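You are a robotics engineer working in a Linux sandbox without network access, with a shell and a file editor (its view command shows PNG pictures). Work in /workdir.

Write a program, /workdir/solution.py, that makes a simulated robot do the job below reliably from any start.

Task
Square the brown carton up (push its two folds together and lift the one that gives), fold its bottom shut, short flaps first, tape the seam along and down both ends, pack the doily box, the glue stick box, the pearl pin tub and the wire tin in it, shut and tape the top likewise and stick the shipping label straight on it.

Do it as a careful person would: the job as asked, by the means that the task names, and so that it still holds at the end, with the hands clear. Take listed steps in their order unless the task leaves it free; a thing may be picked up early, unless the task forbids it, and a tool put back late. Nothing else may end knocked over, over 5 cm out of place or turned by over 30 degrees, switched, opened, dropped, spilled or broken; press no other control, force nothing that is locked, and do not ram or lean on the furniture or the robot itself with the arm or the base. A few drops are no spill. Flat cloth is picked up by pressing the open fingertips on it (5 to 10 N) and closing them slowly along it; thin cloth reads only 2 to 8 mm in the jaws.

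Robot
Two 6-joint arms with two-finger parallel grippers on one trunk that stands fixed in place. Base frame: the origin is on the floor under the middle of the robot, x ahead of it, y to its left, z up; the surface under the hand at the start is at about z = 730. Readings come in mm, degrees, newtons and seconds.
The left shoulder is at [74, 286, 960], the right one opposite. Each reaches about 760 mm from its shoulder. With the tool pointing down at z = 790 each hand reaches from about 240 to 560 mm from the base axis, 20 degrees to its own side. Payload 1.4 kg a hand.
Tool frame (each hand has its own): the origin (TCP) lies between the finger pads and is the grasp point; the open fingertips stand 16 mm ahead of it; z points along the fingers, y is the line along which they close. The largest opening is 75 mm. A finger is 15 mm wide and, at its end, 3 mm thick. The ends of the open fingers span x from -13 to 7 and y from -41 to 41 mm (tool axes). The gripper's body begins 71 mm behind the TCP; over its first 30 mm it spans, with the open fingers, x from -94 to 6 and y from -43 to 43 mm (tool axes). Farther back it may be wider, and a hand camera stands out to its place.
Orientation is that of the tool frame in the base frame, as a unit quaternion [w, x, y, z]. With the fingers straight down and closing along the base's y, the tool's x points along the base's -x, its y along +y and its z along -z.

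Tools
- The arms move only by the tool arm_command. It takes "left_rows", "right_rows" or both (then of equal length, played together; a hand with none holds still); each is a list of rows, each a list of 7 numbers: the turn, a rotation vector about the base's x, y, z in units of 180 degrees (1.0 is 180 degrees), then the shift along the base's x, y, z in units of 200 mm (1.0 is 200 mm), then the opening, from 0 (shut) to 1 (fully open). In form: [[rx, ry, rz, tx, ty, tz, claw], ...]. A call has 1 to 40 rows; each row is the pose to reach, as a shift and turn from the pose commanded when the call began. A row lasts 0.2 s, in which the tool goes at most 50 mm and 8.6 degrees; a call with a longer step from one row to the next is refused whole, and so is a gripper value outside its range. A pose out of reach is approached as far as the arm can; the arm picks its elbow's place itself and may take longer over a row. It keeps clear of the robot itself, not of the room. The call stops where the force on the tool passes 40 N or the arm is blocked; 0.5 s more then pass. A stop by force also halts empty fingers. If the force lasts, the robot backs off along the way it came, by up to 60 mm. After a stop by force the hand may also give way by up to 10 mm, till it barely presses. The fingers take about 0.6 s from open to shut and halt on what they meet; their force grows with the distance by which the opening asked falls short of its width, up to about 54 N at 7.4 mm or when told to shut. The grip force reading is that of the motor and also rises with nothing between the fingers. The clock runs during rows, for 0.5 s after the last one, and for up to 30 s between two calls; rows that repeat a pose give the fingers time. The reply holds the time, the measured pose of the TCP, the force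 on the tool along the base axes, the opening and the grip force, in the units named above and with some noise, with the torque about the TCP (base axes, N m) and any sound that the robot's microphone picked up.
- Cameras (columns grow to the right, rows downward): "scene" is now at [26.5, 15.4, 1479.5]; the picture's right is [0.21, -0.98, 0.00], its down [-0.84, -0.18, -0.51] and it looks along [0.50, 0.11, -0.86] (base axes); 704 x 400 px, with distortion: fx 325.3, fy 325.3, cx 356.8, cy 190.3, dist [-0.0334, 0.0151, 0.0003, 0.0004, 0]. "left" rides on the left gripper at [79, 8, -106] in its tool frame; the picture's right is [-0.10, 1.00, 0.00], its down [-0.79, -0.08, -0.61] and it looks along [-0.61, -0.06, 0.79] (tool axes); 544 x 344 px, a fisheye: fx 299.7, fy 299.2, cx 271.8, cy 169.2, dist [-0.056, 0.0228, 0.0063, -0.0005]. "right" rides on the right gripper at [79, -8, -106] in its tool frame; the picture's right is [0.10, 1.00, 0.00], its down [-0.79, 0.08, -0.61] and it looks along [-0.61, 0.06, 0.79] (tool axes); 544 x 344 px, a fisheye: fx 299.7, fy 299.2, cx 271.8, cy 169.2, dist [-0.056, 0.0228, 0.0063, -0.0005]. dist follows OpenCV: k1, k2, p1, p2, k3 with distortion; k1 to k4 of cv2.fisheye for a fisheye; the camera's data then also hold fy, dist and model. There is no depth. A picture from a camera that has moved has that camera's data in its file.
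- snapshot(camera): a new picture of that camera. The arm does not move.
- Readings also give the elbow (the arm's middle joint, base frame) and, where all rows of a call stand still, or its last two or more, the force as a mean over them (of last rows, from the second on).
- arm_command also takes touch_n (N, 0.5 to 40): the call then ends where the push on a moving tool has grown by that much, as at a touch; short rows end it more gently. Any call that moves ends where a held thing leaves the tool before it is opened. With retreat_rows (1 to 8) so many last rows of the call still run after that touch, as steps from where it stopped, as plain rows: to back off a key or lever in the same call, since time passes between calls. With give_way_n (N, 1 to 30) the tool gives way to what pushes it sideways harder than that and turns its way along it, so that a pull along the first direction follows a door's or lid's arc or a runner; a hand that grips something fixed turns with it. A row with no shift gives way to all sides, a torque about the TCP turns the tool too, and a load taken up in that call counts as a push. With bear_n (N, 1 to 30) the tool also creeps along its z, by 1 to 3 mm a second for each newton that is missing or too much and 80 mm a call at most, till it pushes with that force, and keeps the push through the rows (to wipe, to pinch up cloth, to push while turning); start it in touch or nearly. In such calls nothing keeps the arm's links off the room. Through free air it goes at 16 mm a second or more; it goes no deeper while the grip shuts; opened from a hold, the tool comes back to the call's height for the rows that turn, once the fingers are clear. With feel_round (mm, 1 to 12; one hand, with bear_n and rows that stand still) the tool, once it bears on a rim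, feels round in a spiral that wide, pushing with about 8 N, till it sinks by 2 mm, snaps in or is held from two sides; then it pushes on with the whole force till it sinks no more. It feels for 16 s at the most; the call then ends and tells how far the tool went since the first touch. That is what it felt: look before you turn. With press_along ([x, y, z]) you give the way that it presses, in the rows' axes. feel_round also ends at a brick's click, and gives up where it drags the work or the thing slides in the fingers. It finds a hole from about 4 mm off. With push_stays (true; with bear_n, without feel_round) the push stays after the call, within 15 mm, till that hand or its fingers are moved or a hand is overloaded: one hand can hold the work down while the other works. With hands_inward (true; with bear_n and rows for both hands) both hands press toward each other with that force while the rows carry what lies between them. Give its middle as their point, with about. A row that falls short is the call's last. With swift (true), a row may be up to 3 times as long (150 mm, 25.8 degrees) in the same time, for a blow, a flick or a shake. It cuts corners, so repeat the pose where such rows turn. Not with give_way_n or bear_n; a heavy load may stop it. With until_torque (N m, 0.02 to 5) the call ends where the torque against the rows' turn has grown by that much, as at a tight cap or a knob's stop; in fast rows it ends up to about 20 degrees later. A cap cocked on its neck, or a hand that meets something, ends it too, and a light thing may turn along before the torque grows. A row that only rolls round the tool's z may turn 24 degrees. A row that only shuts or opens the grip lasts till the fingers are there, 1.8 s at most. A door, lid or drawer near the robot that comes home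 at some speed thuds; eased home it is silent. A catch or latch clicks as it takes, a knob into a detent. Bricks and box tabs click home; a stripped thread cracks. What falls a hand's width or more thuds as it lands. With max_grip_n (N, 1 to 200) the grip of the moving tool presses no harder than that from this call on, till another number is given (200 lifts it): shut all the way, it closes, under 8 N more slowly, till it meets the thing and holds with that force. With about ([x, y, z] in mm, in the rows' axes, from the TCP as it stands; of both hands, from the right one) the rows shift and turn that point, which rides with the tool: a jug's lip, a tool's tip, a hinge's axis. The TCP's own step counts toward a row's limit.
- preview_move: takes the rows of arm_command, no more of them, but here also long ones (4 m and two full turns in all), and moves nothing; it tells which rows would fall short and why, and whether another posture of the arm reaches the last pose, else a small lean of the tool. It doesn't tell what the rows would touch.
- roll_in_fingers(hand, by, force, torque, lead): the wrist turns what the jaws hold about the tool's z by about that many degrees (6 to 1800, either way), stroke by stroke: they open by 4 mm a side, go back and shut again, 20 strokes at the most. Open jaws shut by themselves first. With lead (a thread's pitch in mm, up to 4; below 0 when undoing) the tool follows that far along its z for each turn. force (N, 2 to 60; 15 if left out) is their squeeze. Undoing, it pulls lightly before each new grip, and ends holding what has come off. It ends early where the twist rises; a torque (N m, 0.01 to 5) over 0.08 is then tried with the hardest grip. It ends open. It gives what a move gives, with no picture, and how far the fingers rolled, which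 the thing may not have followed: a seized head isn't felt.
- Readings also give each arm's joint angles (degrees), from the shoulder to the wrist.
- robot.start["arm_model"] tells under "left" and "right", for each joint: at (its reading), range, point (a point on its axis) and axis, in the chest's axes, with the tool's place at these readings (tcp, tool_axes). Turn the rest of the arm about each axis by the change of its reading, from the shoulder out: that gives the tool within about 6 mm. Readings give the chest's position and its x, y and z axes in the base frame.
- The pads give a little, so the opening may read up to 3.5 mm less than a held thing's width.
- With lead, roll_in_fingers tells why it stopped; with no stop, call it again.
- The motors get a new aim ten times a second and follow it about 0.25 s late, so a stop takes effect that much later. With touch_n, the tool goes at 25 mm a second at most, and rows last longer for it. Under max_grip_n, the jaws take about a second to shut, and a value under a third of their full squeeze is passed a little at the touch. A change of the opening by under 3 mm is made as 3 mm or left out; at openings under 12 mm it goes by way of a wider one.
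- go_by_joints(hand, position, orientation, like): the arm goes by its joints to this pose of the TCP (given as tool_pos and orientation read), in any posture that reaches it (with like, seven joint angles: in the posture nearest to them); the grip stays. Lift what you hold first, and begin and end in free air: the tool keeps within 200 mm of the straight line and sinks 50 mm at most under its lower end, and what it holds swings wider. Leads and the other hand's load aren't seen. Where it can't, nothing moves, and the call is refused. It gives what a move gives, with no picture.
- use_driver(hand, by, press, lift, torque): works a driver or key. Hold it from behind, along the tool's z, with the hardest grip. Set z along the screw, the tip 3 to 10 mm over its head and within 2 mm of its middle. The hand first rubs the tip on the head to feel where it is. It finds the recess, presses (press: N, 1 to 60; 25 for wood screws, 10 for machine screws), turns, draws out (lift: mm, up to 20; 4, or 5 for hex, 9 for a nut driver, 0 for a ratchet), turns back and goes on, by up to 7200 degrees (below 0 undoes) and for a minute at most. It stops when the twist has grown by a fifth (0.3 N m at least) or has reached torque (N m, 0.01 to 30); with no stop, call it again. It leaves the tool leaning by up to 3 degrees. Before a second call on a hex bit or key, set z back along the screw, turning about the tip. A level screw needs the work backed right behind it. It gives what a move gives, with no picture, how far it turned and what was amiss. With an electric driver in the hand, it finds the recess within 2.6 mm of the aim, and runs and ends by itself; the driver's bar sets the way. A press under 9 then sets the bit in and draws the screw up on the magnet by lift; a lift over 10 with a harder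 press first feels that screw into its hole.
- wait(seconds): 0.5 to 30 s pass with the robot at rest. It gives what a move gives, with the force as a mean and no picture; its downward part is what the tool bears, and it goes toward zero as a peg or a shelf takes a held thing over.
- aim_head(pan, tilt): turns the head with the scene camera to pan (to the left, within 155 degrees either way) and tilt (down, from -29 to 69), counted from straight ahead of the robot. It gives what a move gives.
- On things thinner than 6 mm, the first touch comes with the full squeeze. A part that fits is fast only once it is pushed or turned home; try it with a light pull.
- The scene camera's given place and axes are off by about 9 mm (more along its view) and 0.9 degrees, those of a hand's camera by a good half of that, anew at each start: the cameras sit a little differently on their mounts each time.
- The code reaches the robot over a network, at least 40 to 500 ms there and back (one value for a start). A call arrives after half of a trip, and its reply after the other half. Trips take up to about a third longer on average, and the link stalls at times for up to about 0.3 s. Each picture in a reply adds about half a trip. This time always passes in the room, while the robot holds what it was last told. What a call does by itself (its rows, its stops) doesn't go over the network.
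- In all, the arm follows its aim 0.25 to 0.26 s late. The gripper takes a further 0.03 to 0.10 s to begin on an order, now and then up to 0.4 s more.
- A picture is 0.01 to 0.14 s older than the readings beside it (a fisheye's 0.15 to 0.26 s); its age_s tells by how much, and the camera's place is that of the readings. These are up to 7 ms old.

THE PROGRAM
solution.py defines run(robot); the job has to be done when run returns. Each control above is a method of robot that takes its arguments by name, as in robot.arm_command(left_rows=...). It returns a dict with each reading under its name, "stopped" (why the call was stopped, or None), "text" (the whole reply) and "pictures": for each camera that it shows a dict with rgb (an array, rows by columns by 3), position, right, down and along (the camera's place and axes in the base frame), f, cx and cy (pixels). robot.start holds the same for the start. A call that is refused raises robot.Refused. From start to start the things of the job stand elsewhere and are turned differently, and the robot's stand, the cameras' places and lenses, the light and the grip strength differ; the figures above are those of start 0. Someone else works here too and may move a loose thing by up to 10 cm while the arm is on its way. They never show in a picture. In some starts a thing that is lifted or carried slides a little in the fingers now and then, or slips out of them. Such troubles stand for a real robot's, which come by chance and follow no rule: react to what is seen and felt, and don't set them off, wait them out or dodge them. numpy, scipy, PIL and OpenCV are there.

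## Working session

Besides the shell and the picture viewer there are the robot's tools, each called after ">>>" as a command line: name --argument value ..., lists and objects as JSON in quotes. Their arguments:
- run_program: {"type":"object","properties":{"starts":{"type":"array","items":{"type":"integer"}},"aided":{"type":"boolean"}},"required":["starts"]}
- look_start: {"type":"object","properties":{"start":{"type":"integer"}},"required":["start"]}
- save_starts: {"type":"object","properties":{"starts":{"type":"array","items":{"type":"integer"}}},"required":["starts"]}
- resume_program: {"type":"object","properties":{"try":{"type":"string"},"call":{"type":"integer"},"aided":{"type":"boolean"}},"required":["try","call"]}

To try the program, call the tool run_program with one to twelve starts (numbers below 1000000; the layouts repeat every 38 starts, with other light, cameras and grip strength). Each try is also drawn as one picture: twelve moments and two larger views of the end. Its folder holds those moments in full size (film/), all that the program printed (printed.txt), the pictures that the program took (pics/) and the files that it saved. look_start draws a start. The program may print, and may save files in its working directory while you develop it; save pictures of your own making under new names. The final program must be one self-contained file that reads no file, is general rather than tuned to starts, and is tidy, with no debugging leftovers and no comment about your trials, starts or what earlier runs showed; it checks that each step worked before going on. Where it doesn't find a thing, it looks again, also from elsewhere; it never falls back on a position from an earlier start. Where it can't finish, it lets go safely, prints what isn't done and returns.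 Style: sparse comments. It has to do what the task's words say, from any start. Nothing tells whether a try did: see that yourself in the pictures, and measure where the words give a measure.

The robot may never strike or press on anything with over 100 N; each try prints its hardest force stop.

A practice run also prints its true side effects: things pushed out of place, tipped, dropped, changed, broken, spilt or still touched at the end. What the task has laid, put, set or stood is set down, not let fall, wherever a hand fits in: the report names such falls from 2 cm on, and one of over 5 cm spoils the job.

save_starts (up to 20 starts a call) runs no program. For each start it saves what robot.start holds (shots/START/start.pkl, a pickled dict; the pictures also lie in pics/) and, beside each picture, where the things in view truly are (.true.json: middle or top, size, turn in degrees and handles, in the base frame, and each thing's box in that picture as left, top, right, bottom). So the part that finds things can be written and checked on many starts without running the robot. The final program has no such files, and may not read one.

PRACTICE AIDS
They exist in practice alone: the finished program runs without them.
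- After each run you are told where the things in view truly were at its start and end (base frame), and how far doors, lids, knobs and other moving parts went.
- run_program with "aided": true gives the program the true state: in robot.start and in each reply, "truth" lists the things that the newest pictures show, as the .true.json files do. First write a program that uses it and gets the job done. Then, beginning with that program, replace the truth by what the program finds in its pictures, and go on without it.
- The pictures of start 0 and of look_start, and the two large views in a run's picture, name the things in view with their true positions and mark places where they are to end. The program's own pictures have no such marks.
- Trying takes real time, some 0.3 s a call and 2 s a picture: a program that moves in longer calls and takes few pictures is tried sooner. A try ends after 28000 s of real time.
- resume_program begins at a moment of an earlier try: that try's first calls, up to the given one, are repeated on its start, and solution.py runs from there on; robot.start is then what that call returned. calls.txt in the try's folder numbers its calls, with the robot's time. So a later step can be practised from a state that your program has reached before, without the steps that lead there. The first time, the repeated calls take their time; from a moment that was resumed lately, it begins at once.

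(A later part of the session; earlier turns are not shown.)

```bash
cd /workdir/dev; cat tape.py
```

```text
from job import *

# In the gun's frame, whose origin is its middle at the handle's height.
ROLLER, ROLL, GUN_CENTRE = vec(140.5, -49.5, 0), vec(36.5, 10, 0), vec(20, -5, 0)
TAPING_GRIP = vec(-50, -17, 2), down(180, -20)
FLIPPING_GRIP, FLIPPED_GRIP = (vec(-105, 17, 1), down(0, 40)), (vec(-105, -17, 1), down(180, -25))
FLIPPING = vec(420, -430, 1040)
HANDLE, HANDLE_END, GUN_WEIGHT = 29.0, -23.0, 4.3


def gun_grip(gun, grip):
    """The right hand's pose on the gun, which lies at this place."""
    T = turn(Z, gun[1])
    return gun[0] + Z * HANDLE + T @ grip[0], T @ grip[1]


def seam_share(view, c, yaw, level):
    """How much of the seam shows tape."""
    right, _, area = view.inside('tape', c + block(0, 0, 190, 20, level + 2, level + 2) @ turn(Z, yaw).T)
    return right / area


def leg_share(view, c, yaw, level, side):
    """How much of the lane down an end wall has a stronger colour than the card beside it."""
    def warmth(*across):
        pts = [[(side * (LENGTH / 2 + BOARD), y, level - depth) for y in across] for depth in range(8, 34, 3)]
        px = view.cam.project(c + np.array(pts) @ turn(Z, yaw).T)
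        return np.median(map_coordinates(view.cam.warmth, px.T[::-1], order=1), 0)

    return np.mean(warmth(*range(-12, 13, 3)) > 1.12 * np.median(warmth(*range(-60, -39, 3))))


class Taper(Dragger):
    hold = None  # the tool's pose in the gun's frame while the gun is in the hand
    cut = None  # the level of the seam whose tape was cut off last

    def gun_fits(self, gun, grip, blocks, lie=GUN, heights=(0, 70)):
        p, R = gun_grip(gun, grip)
        return self.fits('right', [(p + Z * up, R) for up in heights], 55, np.vstack([blocks, prisms(lie, *gun)[1:]]))

    def gun_grips(self, gun, lie, blocks):
        """The grips by which the gun can be lifted from this place, the best first."""
        if footprint(prisms(lie, *gun))[:, 0].min() < 168:
            return []
        across = -17 if lie == GUN else 17
        grips = [(self.gun_fits(gun, (vec(x, across, 1), down(way, pitch)), blocks, lie), abs(x) / 2 + abs(pitch - usual) / 3,
                  vec(x, across, 1), down(way, pitch))
                 for x, (way, usual), pitch in product((-60, -80, -100), ((0, 25), (180, -20)), (-20, -5, 10, 25, 40, 55))]
        return [g[2:] for g in sorted(grips, key=lambda g: g[1] - g[0]) if g[0] >= 0]

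    def parking(self, near, grips):
        """A place near this one where the gun can be laid down with one of these grips and taken for taping; and that grip."""
        eyes = self.eyes
        fixed = eyes.blocks(GUN, CARTON, FLAT, *SIZE)
        avoid = np.vstack([turning_zone(), fixed])
        items = [footprint(prisms(name, *eyes.places[name])) for name in SIZE if name in eyes.places]
        inside = room_in(eyes.extent)
        spots = []
        for way, x, y in product((64, 72, 56), range(300, 661, 20), range(-600, -219, 20)):
            roll = vec(x, y, TABLE)
            park = roll - turn(Z, way) @ ROLL, way
            body = prisms(GUN, *park)
            if inside[cells(roll)] > 48 and gaps(footprint(body), avoid).min() > 14:
                spots.append((np.linalg.norm(roll - near[0] - turn(Z, near[1]) @ ROLL) + abs(way - 64) * 2
                              + 70 * sum(gaps(p, body).min() < 18 for p in items), park))
        parks = [park for _, park in sorted(spots, key=lambda s: s[0])
                 if min(self.rig.kin['right'].margin(p + Z * up, R) for p, R in [gun_grip(park, TAPING_GRIP)] for up in (0, 80, 150)) > 7]
        lie = eyes.lies[GUN]
        if lie != GUN:
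            parks = [park for park in parks
                     if self.gun_fits(park, FLIPPING_GRIP, fixed, lie) > 6 and self.gun_fits(park, FLIPPED_GRIP, fixed) > 6]
        for grip, park in product(grips, parks):
            if self.gun_fits(park, grip, fixed, lie, (0, 80, 150)) > 3:
                return park, grip
        raise Stuck('there is no room to turn the tape gun round')

    def take_gun(self, grip):
        rig, eyes = self.rig, self.eyes
        p, R = gun_grip(eyes.places[GUN], grip)
        high = 150 if gaps(np.linspace(rig.aim['right'][0], p + Z * 150, 9), eyes.blocks(GUN)).min() > 90 else 240
        rig.follow({'right': [(*rig.eased('right', p + Z * high, R, 6), 70), (p + Z * 55, R)]}, step=45, spin=8)
        c, yaw = gun = eyes.confirm('right', GUN)
        p, R = gun_grip(gun, grip)
        if not rig.feel('right', [(p + rig.lag('right') * [1, 1, 0], R, 55)], 15, 8):
            rig.settle('right', p, step=4, touch_n=15)
        if rig.pose('right')[0][2] > p[2] + 8:
            raise Upset("the hand met something over the gun's handle")
        rig.grip('right', 0)
        if not 12 < rig.opening('right') < 30:
            raise Upset("the gun's handle isn't in the fingers")
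        p, R = rig.pose('right')
        T = turn(Z, bearing(R[:, 1]) - bearing(grip[1][:, 1]))
        at = T.T @ (p - c - Z * HANDLE)
        self.hold_gun((vec(at[0], grip[0][1], at[2]), T.T @ R))
        rig.move('right', p + Z * 70, R, step=15, carrying=True)

    def hold_gun(self, grip):
        self.hold = grip
        self.rig.kin['right'].load = (GUN_WEIGHT, grip[1].T @ (GUN_CENTRE - grip[0])) if grip else (0.0, 0 * Z)

    def slid(self):
        """Whether the hand's camera shows the gun to have slid out along its handle; the hold is corrected if so."""
        view = self.eyes.view('right')
        (p, R), (at, grip) = self.rig.pose('right'), self.hold
        ahead = np.arange(6.0, 72)
        px = view.cam.project(p + (np.outer(ahead, X) + Z * (18 - at[2])) @ grip @ R.T)
        teal = map_coordinates(view.share('teal'), px.T[::-1], order=1, mode='nearest') > 0.5
        by = ahead[0] + np.argmin(np.r_[teal, False]) + at[0] - HANDLE_END
        trace('slid', by)
        if by > 9:
            self.hold_gun((at - X * by, grip))
        return by > 9

    def carry_gun(self, gun):
        """Brings the gun over a place, high enough for what stands on the way."""
        rig = self.rig
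        start, goal = rig.aim['right'], gun_grip(gun, self.hold)
        body = (footprint(prisms(self.eyes.lies[GUN], Z * TABLE, 0), 40) - Z * (TABLE + HANDLE) - self.hold[0]) @ self.hold[1]
        for up in (70, 130, 190, 250):
            ends = [(p * [1, 1, 0] + Z * (goal[0][2] + up), R) for p, R in (start, goal)]
            way = [rig.kin['right'].between(*ends, t) for t in np.linspace(0, 1, 12)]
            if min(gaps(p + body @ R.T, self.eyes.blocks(GUN)).min() for p, R in way) > 12:
                break
        rig.follow({'right': [rig.eased('right', *end, 3) for end in ends]}, carrying=True)

    def flip_gun(self, yaw):
        """Lets the upturned gun swing down between the loosened fingers, and brings it up on their other side."""
        rig = self.rig
        out = bearing(FLIPPING - rig.kin['right'].base)
        rig.follow({'right': [(rig.aim['right'][0] + Z * 70, down(yaw - 15, 35)), (FLIPPING, down(out, 25))]}, carrying=True)
        for force in (36, 24, 15, 9):
            rig.grip('right', 0, force)
            rig.wait(0.8)
        rig.move('right', FLIPPING, down(out, 73), spin=4)
        rig.wait(1)
        rig.grip('right', 0)
        if rig.opening('right') < 12:
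            raise Upset('the gun has slipped out')
        self.hold_gun((self.hold[0] * [1, -1, 1], FLIPPED_GRIP[1]))
        self.eyes.lies[GUN] = GUN
        swing = ((0, 55, -10), (0.15, 40, -35), (0.3, 28, -60), (0.5, 15, -95), (0.7, 0, -130), (1, -25, -170))
        rig.follow({'right': [(FLIPPING + Z * up, down(out + (yaw - 180 - out) * t, pitch)) for t, pitch, up in swing]},
                   spin=5, carrying=True)

    def lay_gun(self, gun):
        rig = self.rig
        p, R = gun_grip(gun, self.hold)
        rig.follow({'right': [(p + Z * 70, R), (p + Z * 46, R), (p + Z * 22, R)]}, step=22, carrying=True)
        rig.feel('right', [(p + rig.lag('right') * [1, 1, 0], R)], 15, 8)
        self.hold_gun(None)
        self.eyes.places[GUN] = gun
        rig.move('right', *rig.pose('right'))
        rig.grip('right', 55)
        rig.rise('right', 90, step=20)

    def tape(self, c, yaw, level, flaps):
        """Runs the gun up the right wall, along the seam and down the left wall, while the left hand holds the carton."""
        rig = self.rig
        u, v = axes(yaw)
        top = c + Z * (level + BOARD / 2)
        end = LENGTH / 2 + BOARD + 13
        low, offset = -55 if level == TALL else -45, 0.0

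        def gun(along, up, tilt, force=0 * Z):
            x = -tilted(Z, -u, tilt)
            G = np.column_stack([x, cross(-v, x), -v])
            at = top + u * (along + np.interp(along, (-end, end), (0.4, 1)) * offset) + Z * up
            return self.press('right', at + G @ (self.hold[0] - ROLLER), G @ self.hold[1], force, at)

        def roller():
            p, R = rig.pose('right')
            return turn(Z, -yaw) @ (p + R @ self.hold[1].T @ (ROLLER - self.hold[0]) - top)

        def across(up, force=0 * Z, slant=0, aside=0):
            R, tip = turn(u, -slant) @ down(yaw, 42), top - u * 65 + v * aside + Z * up
            return *self.press('left', tip - R[:, 2] * 16 - R[:, 0] * 7, R, force, tip), 56 + slant

        def beside(up, force=0 * Z):
            R, tip = down(yaw, 44, -35), top - u * 55 + v * 58 + Z * up
            return *self.press('left', tip - R[:, 2] * 16, R, force, tip), 0

        def draw(holder, *way):
            rig.follow({'right': [gun(*w) for w in way],
                        'left': [holder(rest, -Z * 14 - 0.8 * u * np.dot(w[3], u)) for w in way]}, step=7, carrying=True)

        rig.shift('right', Z * 70, carrying=True)
        rig.follow({'left': [across(130)]}, step=40)
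        self.eyes.expect(lambda *at: upright(*at, level, flaps), c, yaw, 90)
        # The far finger sweeps in from the side, so that it catches its flap however far that has sprung back.
        rig.follow({'left': [across(up, slant=15, aside=aside) for up, aside in ((90, 22), (58, 22), (58, 0))]}, step=20)
        rig.follow({'left': [across(up, -Z * f, slant) for up, f, slant in ((35, 2, 6), (15, 10, 0), (9, 14, 0))]}, step=8)
        rest, rig.heard = 9 + self.bear('left', 20), ''
        rig.follow({'right': [gun(end + 70, 60, -5), gun(end + 35, low, -10)]}, carrying=True)
        if self.slid():
            rig.follow({'right': [gun(end + 35, low, -10)]}, carrying=True)
        draw(across, (end + 12, low, -10, 0 * Z), (end, low, -10, -u * 6))
        if self.slid():
            draw(across, (end, low, -10, -u * 6))
        offset = np.clip(roller()[0] + 5 - end, -14, 8)  # the wall tells where the roller truly is
        trace('wall', roller(), rig.force('right') @ u)
        draw(across, (end, -15, -10, -u * 6), (end, -5, -8, -u * 2), (end - 2, 8, -3, 0 * Z), (end - 10, 18, 3, 0 * Z))
        for inward in (30, 46):
            draw(across, (end - inward + 8, 18, 6, 0 * Z), (end - inward, 18, 8, 0 * Z), (end - inward - 2, 13, 10, -Z * 6))
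            trace('top', roller(), rig.force('right'))
            if roller()[2] > 1:
                break
            if self.slid():
                draw(across, (end, -5, -8, -u * 2), (end - 2, 8, -3, 0 * Z), (end - 10, 18, 3, 0 * Z))
        else:
            raise Upset("the roller doesn't get onto the flaps")
        draw(across, (15, 13, 10, -Z * 6))
        if 'rip' not in rig.heard:
            raise Upset("the tape doesn't unwind")
        p, R = across(50)[:2]
        rig.follow({'left': [across(0), across(25), (p - u * 30 + v * 30, R), beside(45)]}, step=14)
        rig.follow({'left': [beside(12), beside(7, -Z * 14)]}, step=8)
        rest = 7 + self.bear('left', 16)
        draw(beside, (-50, 13, 22, -Z * 6), (-85, 13, 32, -Z * 6))
        low += (sunk := np.clip(roller()[2] - 11, -8, 8))
        draw(beside, (-96, 13, 36, -Z * 5), (-106, 13, 41, -Z * 4), (-end - 3, 12, 46, 0 * Z), (-end - 12, -2, 51, 0 * Z),
             (-end - 8, sunk - 21, 55, 0 * Z))
        draw(beside, (-end, sunk - 21, 55, u * 5))
        draw(beside, (-end, low, 55, u * 5))
        trace('left wall', roller(), rig.force('right') @ u, sunk)
        # Tilting the gun back brings its blade onto the tape.
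        for tilt in (48, 42, 36, 30):
            draw(beside, (-end, low, tilt, u * 4))
        draw(beside, (-end - 25, low, 30, 0 * Z))
        self.cut = level
        rig.follow({'left': [beside(0), beside(40), rig.eased('left', beside(70)[0] + v * 70 - u * 20, beside(70)[1])]})
        self.home('left')
        rig.follow({'right': [gun(-end - 25, 40, 20), gun(0, 70, 10), gun(200, 70, 0)]}, carrying=True)

    def taped(self, c, yaw, level):
        """The shares of the seam and of the lanes down the left and the right wall that show tape."""
        shares = [seam_share(self.eyes.look(), c, yaw, level)]
        for h, along, across, way in (('left', -188, 0, 0), ('right', 170, -40, 140)):
            p = c + turn(Z, yaw) @ vec(along, across, level + 35)
            self.rig.follow({h: [(*self.rig.eased(h, p + Z * up, down(yaw + way, 15)), 75) for up in (60, 0)]}, step=45, spin=8)
            shares.append(leg_share(self.eyes.view(h), c, yaw, level, SIDE[h]))
            self.home(h)
        return shares
```

```bash
cd /workdir/dev; grep -n "^==\|~ slid\|~ wall\|~ top\|!!\|~ left wall\|HEARD\|calib" ../runs/158_start7028/log.txt | cut -c1-170 | head -90; echo; grep -n "^==\|~ slid\|~ wall\|~ top\|!!\|~ left wall\|HEARD" ../runs/158_start7041/log.txt | cut -c1-170 | sed -n 1,70p
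```

```text
1:== 0 finding the things call 0 t0 | c[304, 9, 732] y-79 t0 lw=2
5:  #13 calibrate:154<get_ready:105  L [345.1 162.9 892.2] F[-0.4 -0.6  1.3] o74.9   
6:  #14 calibrate:155<get_ready:105 {'seconds': 0.5} L [344.2 162.4 892.3] F[0.1 0.1 1.2] o74.9 R [ 271.  -440.9 1001.1] F[0.3 0.3 0.3] o74.9   
7:  #16 calibrate:154<get_ready:105  L [254.4 -69.4 873.2] F[ 0.8 -0.3  1. ] o74.9   
8:  #17 calibrate:155<get_ready:105 {'seconds': 0.5} L [253.7 -69.5 873.5] F[0.1 0.5 0.3] o74.9 R [ 271.  -440.9 1001.1] F[ 0.9 -0.8  0.2] o74.9   
9:  #19 calibrate:154<get_ready:105  L [243.8 -68.5 953.6] F[-1.8  2.1 -0.4] o74.9   
10:  #20 calibrate:155<get_ready:105 {'seconds': 0.5} L [244.  -68.6 954. ] F[-0.3  1.6  0.2] o74.9 R [ 271.  -440.9 1001.1] F[ 1.  -1.1 -0.2] o74.9   
11:  #22 calibrate:154<get_ready:105  L [296.8 111.5 852.7] F[0.4 0.4 0.8] o74.9   
12:  #23 calibrate:155<get_ready:105 {'seconds': 0.5} L [296.5 112.1 852.2] F[ 1.  -0.5 -0.7] o74.9 R [ 271.  -440.8 1001.1] F[ 1.2 -1.2 -0.8] o74.9   
13:  #25 calibrate:154<get_ready:105  L [367.5 -99.4 856.1] F[-3.1  2.6 -1.3] o74.9   
14:  #26 calibrate:155<get_ready:105 {'seconds': 0.5} L [367.  -98.9 855.8] F[-1.4  0.8 -0.2] o74.9 R [ 270.9 -440.8 1001.1] F[ 0.7 -0.4 -0.1] o74.9   
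15:  #28 calibrate:154<get_ready:105  L [374.  160.7 871.6] F[ 0.8 -0.4  0.2] o74.9   
16:  #29 calibrate:155<get_ready:105 {'seconds': 0.5} L [374.1 160.7 871.5] F[-0.5  0.8  1.3] o74.9 R [ 270.9 -440.8 1001.1] F[ 0.7 -0.1 -0.3] o74.9   
17:  #31 calibrate:154<get_ready:105  L [405.3  52.2 874.8] F[-1.1  2.6 -0.3] o74.9   
18:  #32 calibrate:155<get_ready:105 {'seconds': 0.5} L [405.3  51.9 874.9] F[-0.8  1.8  1.1] o74.9 R [ 270.9 -440.8 1001.1] F[-0.3  0.2  0.1] o74.9   
19:  #34 calibrate:154<get_ready:105  L [377.5  41.1 865.4] F[-0.1 -0.3  2. ] o74.9   
20:  #35 calibrate:155<get_ready:105 {'seconds': 0.5} L [377.6  41.2 865.5] F[-0.2 -0.3  0.8] o74.9 R [ 270.9 -440.8 1001.1] F[ 0.5  0.3 -0.2] o74.9   
21:  #37 calibrate:156<get_ready:105  L [ 280.3  410.1 1001.4] F[-1.7 -1.1 -0.5] o74.9   
22:  #39 calibrate:154<get_ready:105  R [357.3 -86.1 853.1] F[-0.2 -0.6  1.3] o74.9   
23:  #40 calibrate:155<get_ready:105 {'seconds': 0.5} L [ 280.9  410.3 1001.6] F[-0.7  0.1 -1.6] o74.9 R [357.  -85.4 853.3] F[-0.9 -0.2  1. ] o74.9   
24:  #42 calibrate:154<get_ready:105  R [ 325.2 -185.5  882.6] F[-1.4  0.2  0.3] o74.9   
25:  #43 calibrate:155<get_ready:105 {'seconds': 0.5} L [ 281.   410.3 1001.7] F[-0.5 -0.9 -1.1] o74.9 R [ 325.2 -185.5  882.6] F[-1.6  0.8  0.6] o74.9   
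26:  #45 calibrate:154<get_ready:105  R [255.9 173.4 925.1] F[ 0.5 -0.4 -0.2] o74.9   
27:  #46 calibrate:155<get_ready:105 {'seconds': 0.5} L [ 281.   410.3 1001.7] F[-1.1  0.7 -0.5] o74.9 R [255.5 173.8 925.1] F[ 0.4 -0.5 -0.3] o74.9   
28:  #48 calibrate:154<get_ready:105  R [276.   44.4 924.2] F[-1.1  0.2  0.2] o74.9   
29:  #49 calibrate:155<get_ready:105 {'seconds': 0.5} L [ 281.   410.3 1001.7] F[ 0.2 -1.   0.4] o74.9 R [276.1  44.3 924.2] F[ 1.4 -0.5  1. ] o74.9   
30:  #51 calibrate:154<get_ready:105  R [245.4  -7.  972.5] F[-1.8 -1.1 -0.7] o74.9   
31:  #52 calibrate:155<get_ready:105 {'seconds': 0.5} L [ 281.   410.3 1001.7] F[-0.5  0.3 -0.8] o74.9 R [245.4  -6.8 972.7] F[-0.6 -0.4 -0.6] o74.9   
32:  #54 calibrate:154<get_ready:105  R [ 283.  -206.6  943. ] F[-0.4  0.8 -1.3] o74.9   
33:  #55 calibrate:155<get_ready:105 {'seconds': 0.5} L [ 281.   410.3 1001.8] F[ 0.6 -0.3  0.6] o74.9 R [ 283.  -206.9  942.8] F[-0.8 -0.3 -0.2] o74.9   
34:  #57 calibrate:154<get_ready:105  R [394.3 -26.7 862.9] F[-1.1 -2.2 -0.5] o74.9   
35:  #58 calibrate:155<get_ready:105 {'seconds': 0.5} L [ 281.   410.3 1001.8] F[-0.1  0.6  0.2] o74.9 R [394.4 -26.7 862.9] F[-0.9 -1.5 -0.2] o74.9   
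36:  #60 calibrate:154<get_ready:105  R [ 326.  -216.6  941.7] F[ 1.   1.9 -0.1] o74.9   
37:  #61 calibrate:155<get_ready:105 {'seconds': 0.5} L [ 281.   410.4 1001.7] F[-0.6 -0.2 -0.4] o74.9 R [ 326.  -216.6  941.6] F[ 0.   1.4 -0.5] o74.9   
38:  #63 calibrate:156<get_ready:105  R [ 270.1 -440.3 1001. ] F[-1.4  2.4 -2. ] o74.9   
49:== 1 squaring the carton up call 66 t69 | c[304, 9, 732] y-79 t0 lw=2
112:== 2 standing the carton up call 124 t178 | c[379, 27, 732] y-88 t0 lw=80
125:== 3 folding the bottom shut call 137 t203 | c[351, -96, 846] y-45 t90 lw=77
176:== 4 getting the tape gun ready call 174 t269 | c[340, -73, 846] y-43 t90 bbf=6 fbf=3 lbf=68 lw=88 rbf=88
227:== 5 taping the bottom call 219 t339 | c[340, -73, 846] y-43 t90 bbf=6 fbf=3 lbf=68 lw=88 rbf=88
248:!! #236 Upset the tape gun has moved confirm:140<take_gun:82
284:  ~ slid 7.33024477212556
287:  ~ slid 6.33024477212556
288:  ~ wall [ 29.6 -22.9 -36.5] -0.207913579916052
291:  ~ top [ 55.  -33.8 -15.5] [ 0.5  0.6 -4.8]
293:  ~ slid 6.33024477212556
295:  ~ top [ 42.  -35.8 -16.5] [-0.1 -1.  -4.8]
297:  ~ slid 7.33024477212556
298:!! #280 Upset the roller doesn't get onto the flaps tape:210<tape_seam:193
330:!! #310 Upset the tape gun has moved confirm:140<take_gun:82
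368:  ~ slid 6.0386404821375095
371:  ~ slid 12.03864048213751
373:  ~ wall [ 23.8 -23.1 -35.9] -0.28280228442241656
376:  ~ top [ 52.6 -35.5 -16.8] [ 1.9  0.2 -2.7]
378:  ~ slid 0.0
380:  ~ top [ 39.9 -37.  -15.9] [-1.9 -0.5 -6. ]
382:  ~ slid 1.0
383:!! #355 Upset the roller doesn't get onto the flaps tape:210<tape_seam:193
415:!! #385 Upset the tape gun has moved confirm:140<take_gun:82
453:  ~ slid 11.107082428199348
457:  ~ slid -1.0
458:  ~ wall [ 24.2 -23.1 -35.3] 1.4827813509741354
461:  ~ top [ 53.6 -34.9 -15.1] [ 1.2 -0.4 -2.6]
463:  ~ slid 0.0
465:  ~ top [ 40.3 -35.9 -15.6] [-1.5 -1.2 -6.8]
467:  ~ slid -1.0
468:!! #430 Upset the roller doesn't get onto the flaps tape:210<tape_seam:193
483:!! #444 Upset the carton doesn't stand as it should standing:71<tape_seam:188
490:!! #448 Upset the carton doesn't stand as it should standing:71<tape_seam:188
537:  ~ slid 7.070986715003798
540:  ~ slid 7.070986715003798
541:  ~ wall [ 29.9 -22.3 -36.9] 0.8381721662130703
544:  ~ top [ 54.4 -33.8 -15.9] [-0.9 -0.3 -5.4]
546:  ~ slid 7.070986715003798
548:  ~ top [ 39.8 -34.9 -16.2] [ 2.6  1.2 -3.1]
550:  ~ slid 7.070986715003798
551:!! #501 Upset the roller doesn't get onto the flaps tape:210<tape_seam:193
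566:!! #515 Upset the carton doesn't stand as it should standing:71<tape_seam:188
570:!! #518 Stuck the carton doesn't stand as it should attempt:19

1:== 0 finding the things call 0 t0 | c[304, 9, 732] y-79 t0 lw=2
49:== 1 squaring the carton up call 66 t71 | c[304, 9, 732] y-79 t0 lw=2
116:== 2 standing the carton up call 128 t184 | c[385, 19, 732] y-87 t0 lw=80
131:== 3 folding the bottom shut call 142 t209 | c[354, -94, 846] y-45 t90 lw=77
180:== 4 getting the tape gun ready call 179 t275 | c[368, -107, 846] y-45 t90 bbf=50 btf=2 fbf=53 ftf=2 lbf=89 lw=87 rbf=89
206:!! #199 Upset the wire tin has moved confirm:140<take:62
248:== 5 taping the bottom call 235 t365 | c[368, -107, 846] y-45 t90 bbf=50 fbf=53 ftf=2 lbf=89 lw=87 rbf=89
268:  ~ slid 5.202259962187043
271:  ~ slid 5.202259962187043
272:  ~ wall [108.5  -1.7 -54.6] 8.669802873319904
273:  #259 HEARD rip draw:183<tape:201
275:  #260 HEARD rip draw:183<tape:203
277:  ~ top [77.9 -1.7 10.8] [-1.  -1.3  4.1]
278:  #261 HEARD rip, rip draw:183<tape:211
287:  #269 HEARD rip, rip, rip draw:183<tape:218
289:  #270 HEARD rip draw:183<tape:220
291:  #271 HEARD rip draw:183<tape:222
293:  #272 HEARD rip draw:183<tape:223
295:  ~ left wall [-114.9    0.8  -49.8] -6.492642816064447 1.324493293400792
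297:  #274 HEARD snap draw:183<tape:227
320:== 6 turning the carton over call 301 t492 | c[368, -108, 846] y-45 t90 bbf=90 fbf=90 ftf=2 lbf=90 lw=87 rbf=90
347:== 7 packing the glue stick box call 325 t541 | c[404, 54, 777] y-32 t90 bbf=90 fbf=90 lbf=90 lw=87 rbf=90
377:== 8 packing the doily box call 357 t595 | c[403, 50, 777] y-47 t90 bbf=90 fbf=90 lbf=90 lw=87 rbf=90 | glue -4,42,18 y0 t0
397:== 9 packing the wire tin call 377 t628 | c[403, 51, 777] y-47 t90 bbf=90 fbf=90 lbf=90 lw=87 rbf=90 | doily -29,-15,23 y1 t4 | glue -3,43,18 y0 t0
417:== 10 packing the pearl pin tub call 397 t662 | c[403, 51, 777] y-47 t90 bbf=90 fbf=90 lbf=90 lw=87 rbf=90 | doily -31,-15,23 y1 t0 | glue -3,43,18 y0 t0 | wire -65,-
437:== 11 folding the top shut call 417 t695 | c[403, 51, 777] y-47 t90 bbf=90 fbf=90 lbf=90 lw=87 rbf=90 | doily -31,-15,23 y1 t0 | glue -3,43,18 y0 t0 | pearl -10,-13,5
504:== 12 taping the top call 476 t800 | c[481, -2, 777] y-46 t90 bbf=90 btf=53 fbf=90 ftf=50 lbf=90 ltf=89 lw=87 rbf=90 rtf=90 | doily -29,-14,23 y1 t0 | glue -2,43,18 y
520:  #492 HEARD rip, thud tape:193<tape_seam:193
523:  ~ slid 17.608649902207098
527:  ~ slid 28.0
529:  ~ wall [ 89.5  17.9 -23. ] 5.374011537017761
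532:  ~ top [ 73.4 -28.4  -8.8] [ 2.  -1.4 -2.9]
534:  ~ slid 0.0
536:  ~ top [ 71.8 -25.4  -4.9] [ 3.2 -1.7 -2.3]
538:  ~ slid 0.0
539:!! #506 Upset the roller doesn't get onto the flaps tape:210<tape_seam:193
541:  #508 HEARD snap withdraw:34<attempt:18
588:  ~ slid 1.0916386582907975
589:  #556 HEARD rip draw:183<tape:196
592:  ~ slid 1.0916386582907975
593:  ~ wall [106.8  -0.6 -42.9] 8.683443473040496
594:  #559 HEARD rip draw:183<tape:201
596:  #560 HEARD rip draw:183<tape:203
598:  ~ top [76.1 -4.8  6.5] [-0.3  0.   4.9]
599:  #561 HEARD rip, rip draw:183<tape:211
608:  #569 HEARD rip, rip, rip draw:183<tape:218
610:  #570 HEARD rip draw:183<tape:220
612:  #571 HEARD rip draw:183<tape:222
614:  #572 HEARD rip draw:183<tape:223
616:  ~ left wall [-111.    -3.8  -42.4] -6.578765458607089 -2.789415070691007
619:  #575 HEARD snap draw:183<tape:227
641:== 13 sticking the label on call 601 t1030 | c[481, -2, 777] y-46 t90 bbf=90 btf=90 fbf=90 ftf=90 lbf=90 ltf=90 lw=87 rbf=90 rtf=90 | doily -29,-16,23 y2 t0 | glue -2
679:== 14 putting the tape gun back call 639 t1112 | c[467, -10, 777] y-55 t90 bbf=90 btf=90 fbf=90 ftf=90 lbf=90 ltf=90 lw=87 rbf=90 rtf=90 | doily -14,-3,23 y11 t0 | gl
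695:== done call 655 t1135 c[467, -10, 777] y-55 t90 bbf=90 btf=90 fbf=90 ftf=90 lbf=90 ltf=90 lw=87 rbf=90 rtf=90 | doily -14,-3,23 y11 t0 | glue 4,58,18 y9 t0 | pearl 6
```

```bash
cd /workdir/dev; cat main.py
```

```text
from pack import *


class Job(Folder, Taper, Packer, Labeller):
    def __init__(self, rig):
        super().__init__(rig, Eyes(rig))
        self.carton = None  # its place and skew when last seen
        self.gun_home = self.gun_park = None
        self.gathered = set()

    def attempt(self, step, *args, times=10):
        """Runs a step again, from a fresh look, as often as it is upset."""
        for _ in range(times):
            try:
                return step(*args)
            except Upset as upset:
                reason = str(upset)
                self.withdraw()
        raise Stuck(reason)

    def withdraw(self):
        """Puts down what is held, frees the fingers and brings both hands home."""
        rig = self.rig
        for back in (25, 0, -20):
            try:
                rig.wait(1.5)
                if self.held and rig.opening(HAND_FOR[self.held[0]]) > SIZE[self.held[0]][1] - 8:
                    h, (c, way) = HAND_FOR[self.held[0]], self.eyes.places[self.held[0]]
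                    p, R = self.holding(c, way)
                    rig.follow({h: [rig.eased(h, p + Z * max(25, rig.aim[h][0][2] - p[2]), R), (p + Z * 25, R)]})
                    self.set_down(c, way, 25)
                self.held = None
                if self.hold and rig.opening('right') > 10:
                    rig.rise('right', 80)
                    self.park_gun()
                self.hold_gun(None)
                rig.follow({h: [(*rig.pose(h), min(75, rig.opening(h) + 12))] * 2 for h in HANDS}, max_grip_n=200)
                rig.follow({h: [rig.eased(h, p + (Z * 30 - R[:, 2] * back) * share, R, 6) if p[2] < 990 else (p, R) for share in (0.3, 1)]
                            for h in HANDS for p, R in [rig.aim[h]]}, step=12)
                return self.home()
            except Upset:
                continue

    def fitted(self, shape, view, loose=()):
        """A shape of the carton fitted to the picture, near its last place or else wherever there is card."""
        eyes = self.eyes
        found = eyes.carton(shape, [self.carton], loose, view)
        if found[4] < 0.6:
            c, yaw, skew = self.carton
            middle = corners(shape(*self.carton, *[loose][:len(loose) > 0])).mean(0)
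            blobs = [at for at, _ in view.blobs('card', middle[2] - TABLE, 1500) if eyes.on_table(at)]
            for at in blobs:
                guesses = [(c + (at - middle) * [1, 1, 0], yaw + more, skew) for more in (-30, 0, 30)]
                guesses += [(c, yaw, other) for other in (2, 30, 80) if shape is lying]
                found = max(found, eyes.carton(shape, guesses, loose, view), key=lambda fit: fit[4])
        return found

    def see(self, shape, loose=()):
        """Looks whether the carton has this shape, and keeps its place if so."""
        found = self.fitted(shape, self.eyes.look(), loose)
        if found[4] < (0.3 if self.snagged or self.half_shut else 0.45):
            return None
        self.carton = found[:3]
        return found

    def standing(self, level, flaps, goal=None):
        """Where the upright carton is; it is brought to the goal first if it stands far from that."""
        for _ in range(3):
            found = self.see(lambda c, yaw, skew, flaps: upright(c, yaw, skew, level, flaps), flaps)
            if not found:
                raise Upset("the carton doesn't stand as it should")
            c, yaw, skew = self.carton
            self.eyes.places[CARTON] = c, yaw
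            if goal is None or (apart((c, yaw), (goal, YAW)) < (vec(15, 6) if goal is FINISH else vec(26, 9))).all():
                return found
            self.slide(c, yaw, goal, level - 40, lambda: self.eyes.expect(lambda *at: upright(*at, level, flaps), c, yaw, skew))
            self.carton = goal, YAW, skew
            self.home()
        raise Upset("the carton can't be brought to its place")

    def at_packing(self, name):
        """The prisms that will stand about when this item is packed."""
        gone = list(BED)[:list(BED).index(name) + 1]
        gun = prisms(GUN, *self.gun_park or self.gun_home)
        return np.vstack([self.eyes.blocks(*gone, GUN, FLAT, CARTON), gun, prisms(CARTON, PACKING, YAW)])

    def make_way(self, zone, gather=False):
        """Moves the items out of the zone; with gather, also those that couldn't be taken from straight above."""
        eyes = self.eyes
        items = [name for name in SIZE if name in eyes.places]
        eyes.survey(items)
        for last in (False, True):
            for name in sorted(items, key=lambda name: eyes.places[name][0][0]):
                inside = gaps(footprint(prisms(name, *eyes.places[name])), zone).min() < 10
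                if inside or gather and name not in self.gathered and not self.grasps(name, *eyes.places[name], UPRIGHT, self.at_packing(name)):
                    if self.relocate(name, zone, self.at_packing(name)):
                        self.gathered.add(name)
                    elif inside and last:
                        raise (Upset if self.draw_out(name) else Stuck)(f"the {name} can't be moved out of the way")

    def get_ready(self):
        eyes = self.eyes
        self.home()
        eyes.survey([FLAT])
        eyes.calibrate()
        eyes.survey([FLAT, GUN, LABEL, POSTER, *SIZE])
        self.gun_home = eyes.places[GUN]
        self.carton = *eyes.places[FLAT], 2.0

    def squaring_place(self):
        """Near the usual one, with room for the hands beside what must stay where it is."""
        fixed = footprint(self.eyes.blocks(FLAT, *SIZE))
        spots = [(SQUARING[0] + vec(x, y, 0), SQUARING[1] + more) for x in (0, -12, 12) for y in range(0, 121, 10) for more in (0, -6, 6)]
        return max(spots, key=lambda at: 4 * min(gaps(fixed, squaring_zone(*at, 58)).min(), 14) - np.dot(apart(at, SQUARING), (0.3, 1)))

    def square(self):
        eyes = self.eyes
        for _ in range(5):
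            if not self.see(lying):
                raise Stuck("the carton doesn't lie as it should")
            c, yaw, skew = self.carton
            eyes.places[FLAT] = c, yaw
            if skew > 55:
                return
            goal = self.squaring_place()
            way = [prisms(FLAT, c + (goal[0] - c) * t, yaw + (goal[1] - yaw) * t) for t in (0.25, 0.5, 0.75)]
            self.make_way(np.vstack([*way, squaring_zone(*goal, 35), turning_zone()]))
            if (apart((c, yaw), goal) < vec(16, 6)).all():
                self.square_up(c, yaw)
                self.carton = c, yaw, 80.0
            else:
                self.slide_flat(c, yaw, *goal)
                self.carton = *goal, 2.0
            self.home()
        raise Stuck("the carton can't be squared up")

    def stand(self):
        self.eyes.places.pop(FLAT, None)
        if self.see(lying):
            c, yaw, skew = self.carton
            self.stand_up(c, yaw, TALL, BENCH, lambda: self.eyes.expect(lying, c, yaw, skew))
            self.home()
        self.carton = BENCH, YAW, 85.0
        self.standing(TALL, OPEN)

    def shut_flaps(self, level, goal):
        self.shut(*self.standing(level, OPEN, goal)[:3], level)
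        self.home()
        self.carton = *self.carton[:2], 90.0
        self.standing(level, SPRUNG)

    def park(self):
        """Gets the gun to lie, out of the carton's way, so that it can be taken with the grip for taping."""
        eyes = self.eyes
        for _ in range(6):
            gun, lie = eyes.find(GUN), eyes.lies[GUN]
            fixed = eyes.blocks(GUN, *SIZE)
            if self.gun_park and (apart(gun, self.gun_park) < vec(18, 6)).all():
                if lie == GUN:
                    return
                self.take_gun(FLIPPING_GRIP)
                self.flip_gun(gun[1])
                self.lay_gun(self.gun_park)
            elif grips := self.gun_grips(gun, lie, fixed):
                self.gun_park, grip = self.parking(self.gun_park or gun, grips)
                hands = under([gun_grip(gun, grip), gun_grip(self.gun_park, TAPING_GRIP)], 35)
                self.make_way(np.vstack([prisms(GUN, *self.gun_park), prisms(lie, *self.gun_park), hands, turning_zone()]), gather=True)
                self.take_gun(grip)
                self.carry_gun(self.gun_park)
                self.lay_gun(self.gun_park)
            elif plan := self.drag_plan(GUN, vec(*prisms(lie, *gun)[1, :2], TABLE + 57), lambda *at: self.gun_grips(at, lie, fixed), fixed):
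                way = [prisms(lie, gun[0] + plan[-1] * t, gun[1]) for t in np.linspace(0.2, 1, 5)]
                self.make_way(np.vstack([*way, turning_zone()]))
                self.drag(GUN, *plan)
            else:
                break
            self.home()
        raise Stuck("the tape gun can't be got at")

    def park_gun(self):
        p, R = gun_grip(self.gun_park, self.hold)
        self.rig.move('right', *self.rig.eased('right', p + Z * 200, R, 6), carrying=True)
        self.lay_gun(self.gun_park)

    def tape_seam(self, level, goal):
        if self.cut == level and not self.see(lambda *at: upright(*at, level, SHUT)):
            self.cut = None
        self.standing(level, SHUT if self.cut == level else SPRUNG)
        self.park()
        if self.cut != level:
            c, yaw, _, flaps, _ = self.standing(level, SPRUNG, goal)
            self.take_gun(TAPING_GRIP)
            self.tape(c, yaw, level, flaps)
            self.park_gun()
            self.home()
        if min(self.taped(*self.standing(level, SHUT)[:2], level)) < 0.75:
            self.cut = None
            raise Upset("the tape doesn't run along the whole seam and down both ends")

    def turn_over(self):
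        eyes = self.eyes

        def on_end(*at):
            return upright(*at, TALL, SHUT)

        for _ in range(10):
            view = eyes.look()
            (c, yaw, skew, _, agreement), shape = max(((self.fitted(shape, view), shape) for shape in (on_end, tipped)),
                                                      key=lambda fit: fit[0][4])
            if agreement < 0.45:
                raise Stuck("the carton doesn't stand as it should")
            self.carton = c, yaw, skew
            if shape is on_end and seam_share(view, c, yaw, TALL) < 0.5:
                return
            check = partial(eyes.expect, shape, c, yaw, skew)
            due, height = (BENCH, 105) if shape is on_end else (HALFWAY, 73)
            if (apart((c, yaw), (due, YAW)) > vec(26, 9)).any():
                self.slide(c, yaw, due, height, check)
            elif shape is on_end:
                self.tip(c, yaw, check)
                due = HALFWAY
            else:
                self.stand_up(c, yaw, LOW, PACKING, check)
                due = PACKING
            self.carton = due, YAW, 90.0
            self.home()
        raise Stuck("the carton can't be turned over")

    def pack(self, name):
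        eyes = self.eyes
        for _ in range(6):
            c, yaw, skew = self.standing(LOW, OPEN, PACKING)[:3]
            beside = eyes.note(eyes.look(), name) and gaps(eyes.places[name][0], prisms(CARTON, c, yaw)) > 12
            if not beside and self.packed(name, c, yaw):
                if self.stowed == name or not self.retrieve(name, c, yaw):
                    return eyes.places.pop(name)
            elif ways := self.grasps(name, *(eyes.places[name] if beside else eyes.find(name)), UPRIGHT, eyes.blocks(name)):
                self.take(name, *ways[0])
            elif self.relocate(name, prisms(CARTON, c, yaw), eyes.blocks(name)) or self.draw_out(name):
                continue
            else:
                break
            self.stow(c, yaw, partial(eyes.expect, lambda *at: upright(*at, LOW, OPEN), c, yaw, skew))
            if self.packed(name, c, yaw):
                return eyes.places.pop(name)
        raise Stuck(f"the {name} can't be brought into the carton")

    def return_gun(self):
        eyes = self.eyes
        self.park()
        blocks = eyes.blocks(GUN)
        for grip in self.gun_grips(eyes.places[GUN], GUN, blocks):
            if self.gun_fits(self.gun_home, grip, blocks) >= 0:
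                self.take_gun(grip)
                self.carry_gun(self.gun_home)
                self.lay_gun(self.gun_home)
                self.home()
                if (apart(eyes.find(GUN), self.gun_home) > vec(25, 12)).any():
                    raise Upset("the tape gun isn't back at its place")
                return

    def label(self):
        eyes = self.eyes
        for _ in range(4):
            turned, share = paper_on(eyes.look(), *self.standing(LOW, SHUT)[:2])
            trace('label', turned, share)
            if share > 0.3:
                if share < 0.85 or abs(turned) > 8:
                    raise Stuck("the label doesn't lie straight on the carton")
                return
            self.standing(LOW, SHUT, FINISH)
            eyes.find(LABEL)
            hold = self.take_label()
            self.see(lambda *at: upright(*at, LOW, SHUT))
            self.lay_label(self.carton[0], self.carton[1] - 2, hold)
            self.home()
        raise Stuck("the label can't be brought onto the carton")

    def steps(self):
        return [('finding the things', self.get_ready),
                ('squaring the carton up', self.square),
                ('standing the carton up', self.stand),
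                ('folding the bottom shut', self.shut_flaps, TALL, BENCH),
                ('getting the tape gun ready', self.park),
                ('taping the bottom', self.tape_seam, TALL, BENCH),
                ('turning the carton over', self.turn_over),
                *((f'packing the {name}', self.pack, name) for name in BED),
                ('folding the top shut', self.shut_flaps, LOW, FINISH),
                ('taping the top', self.tape_seam, LOW, FINISH),
                ('sticking the label on', self.label),
                ('putting the tape gun back', self.return_gun)]


def run(robot):
    job = Job(Rig(robot))
    steps = job.steps()
    for k, (_, *step) in enumerate(steps):
        try:
            job.attempt(*step)
        except Exception as reason:
            with suppress(Exception):
                job.withdraw()
            print(f'Stopped: {reason}. Not done:', ', '.join(step[0] for step in steps[k:]))
            return
    print('The carton is packed, taped and labelled.')
```

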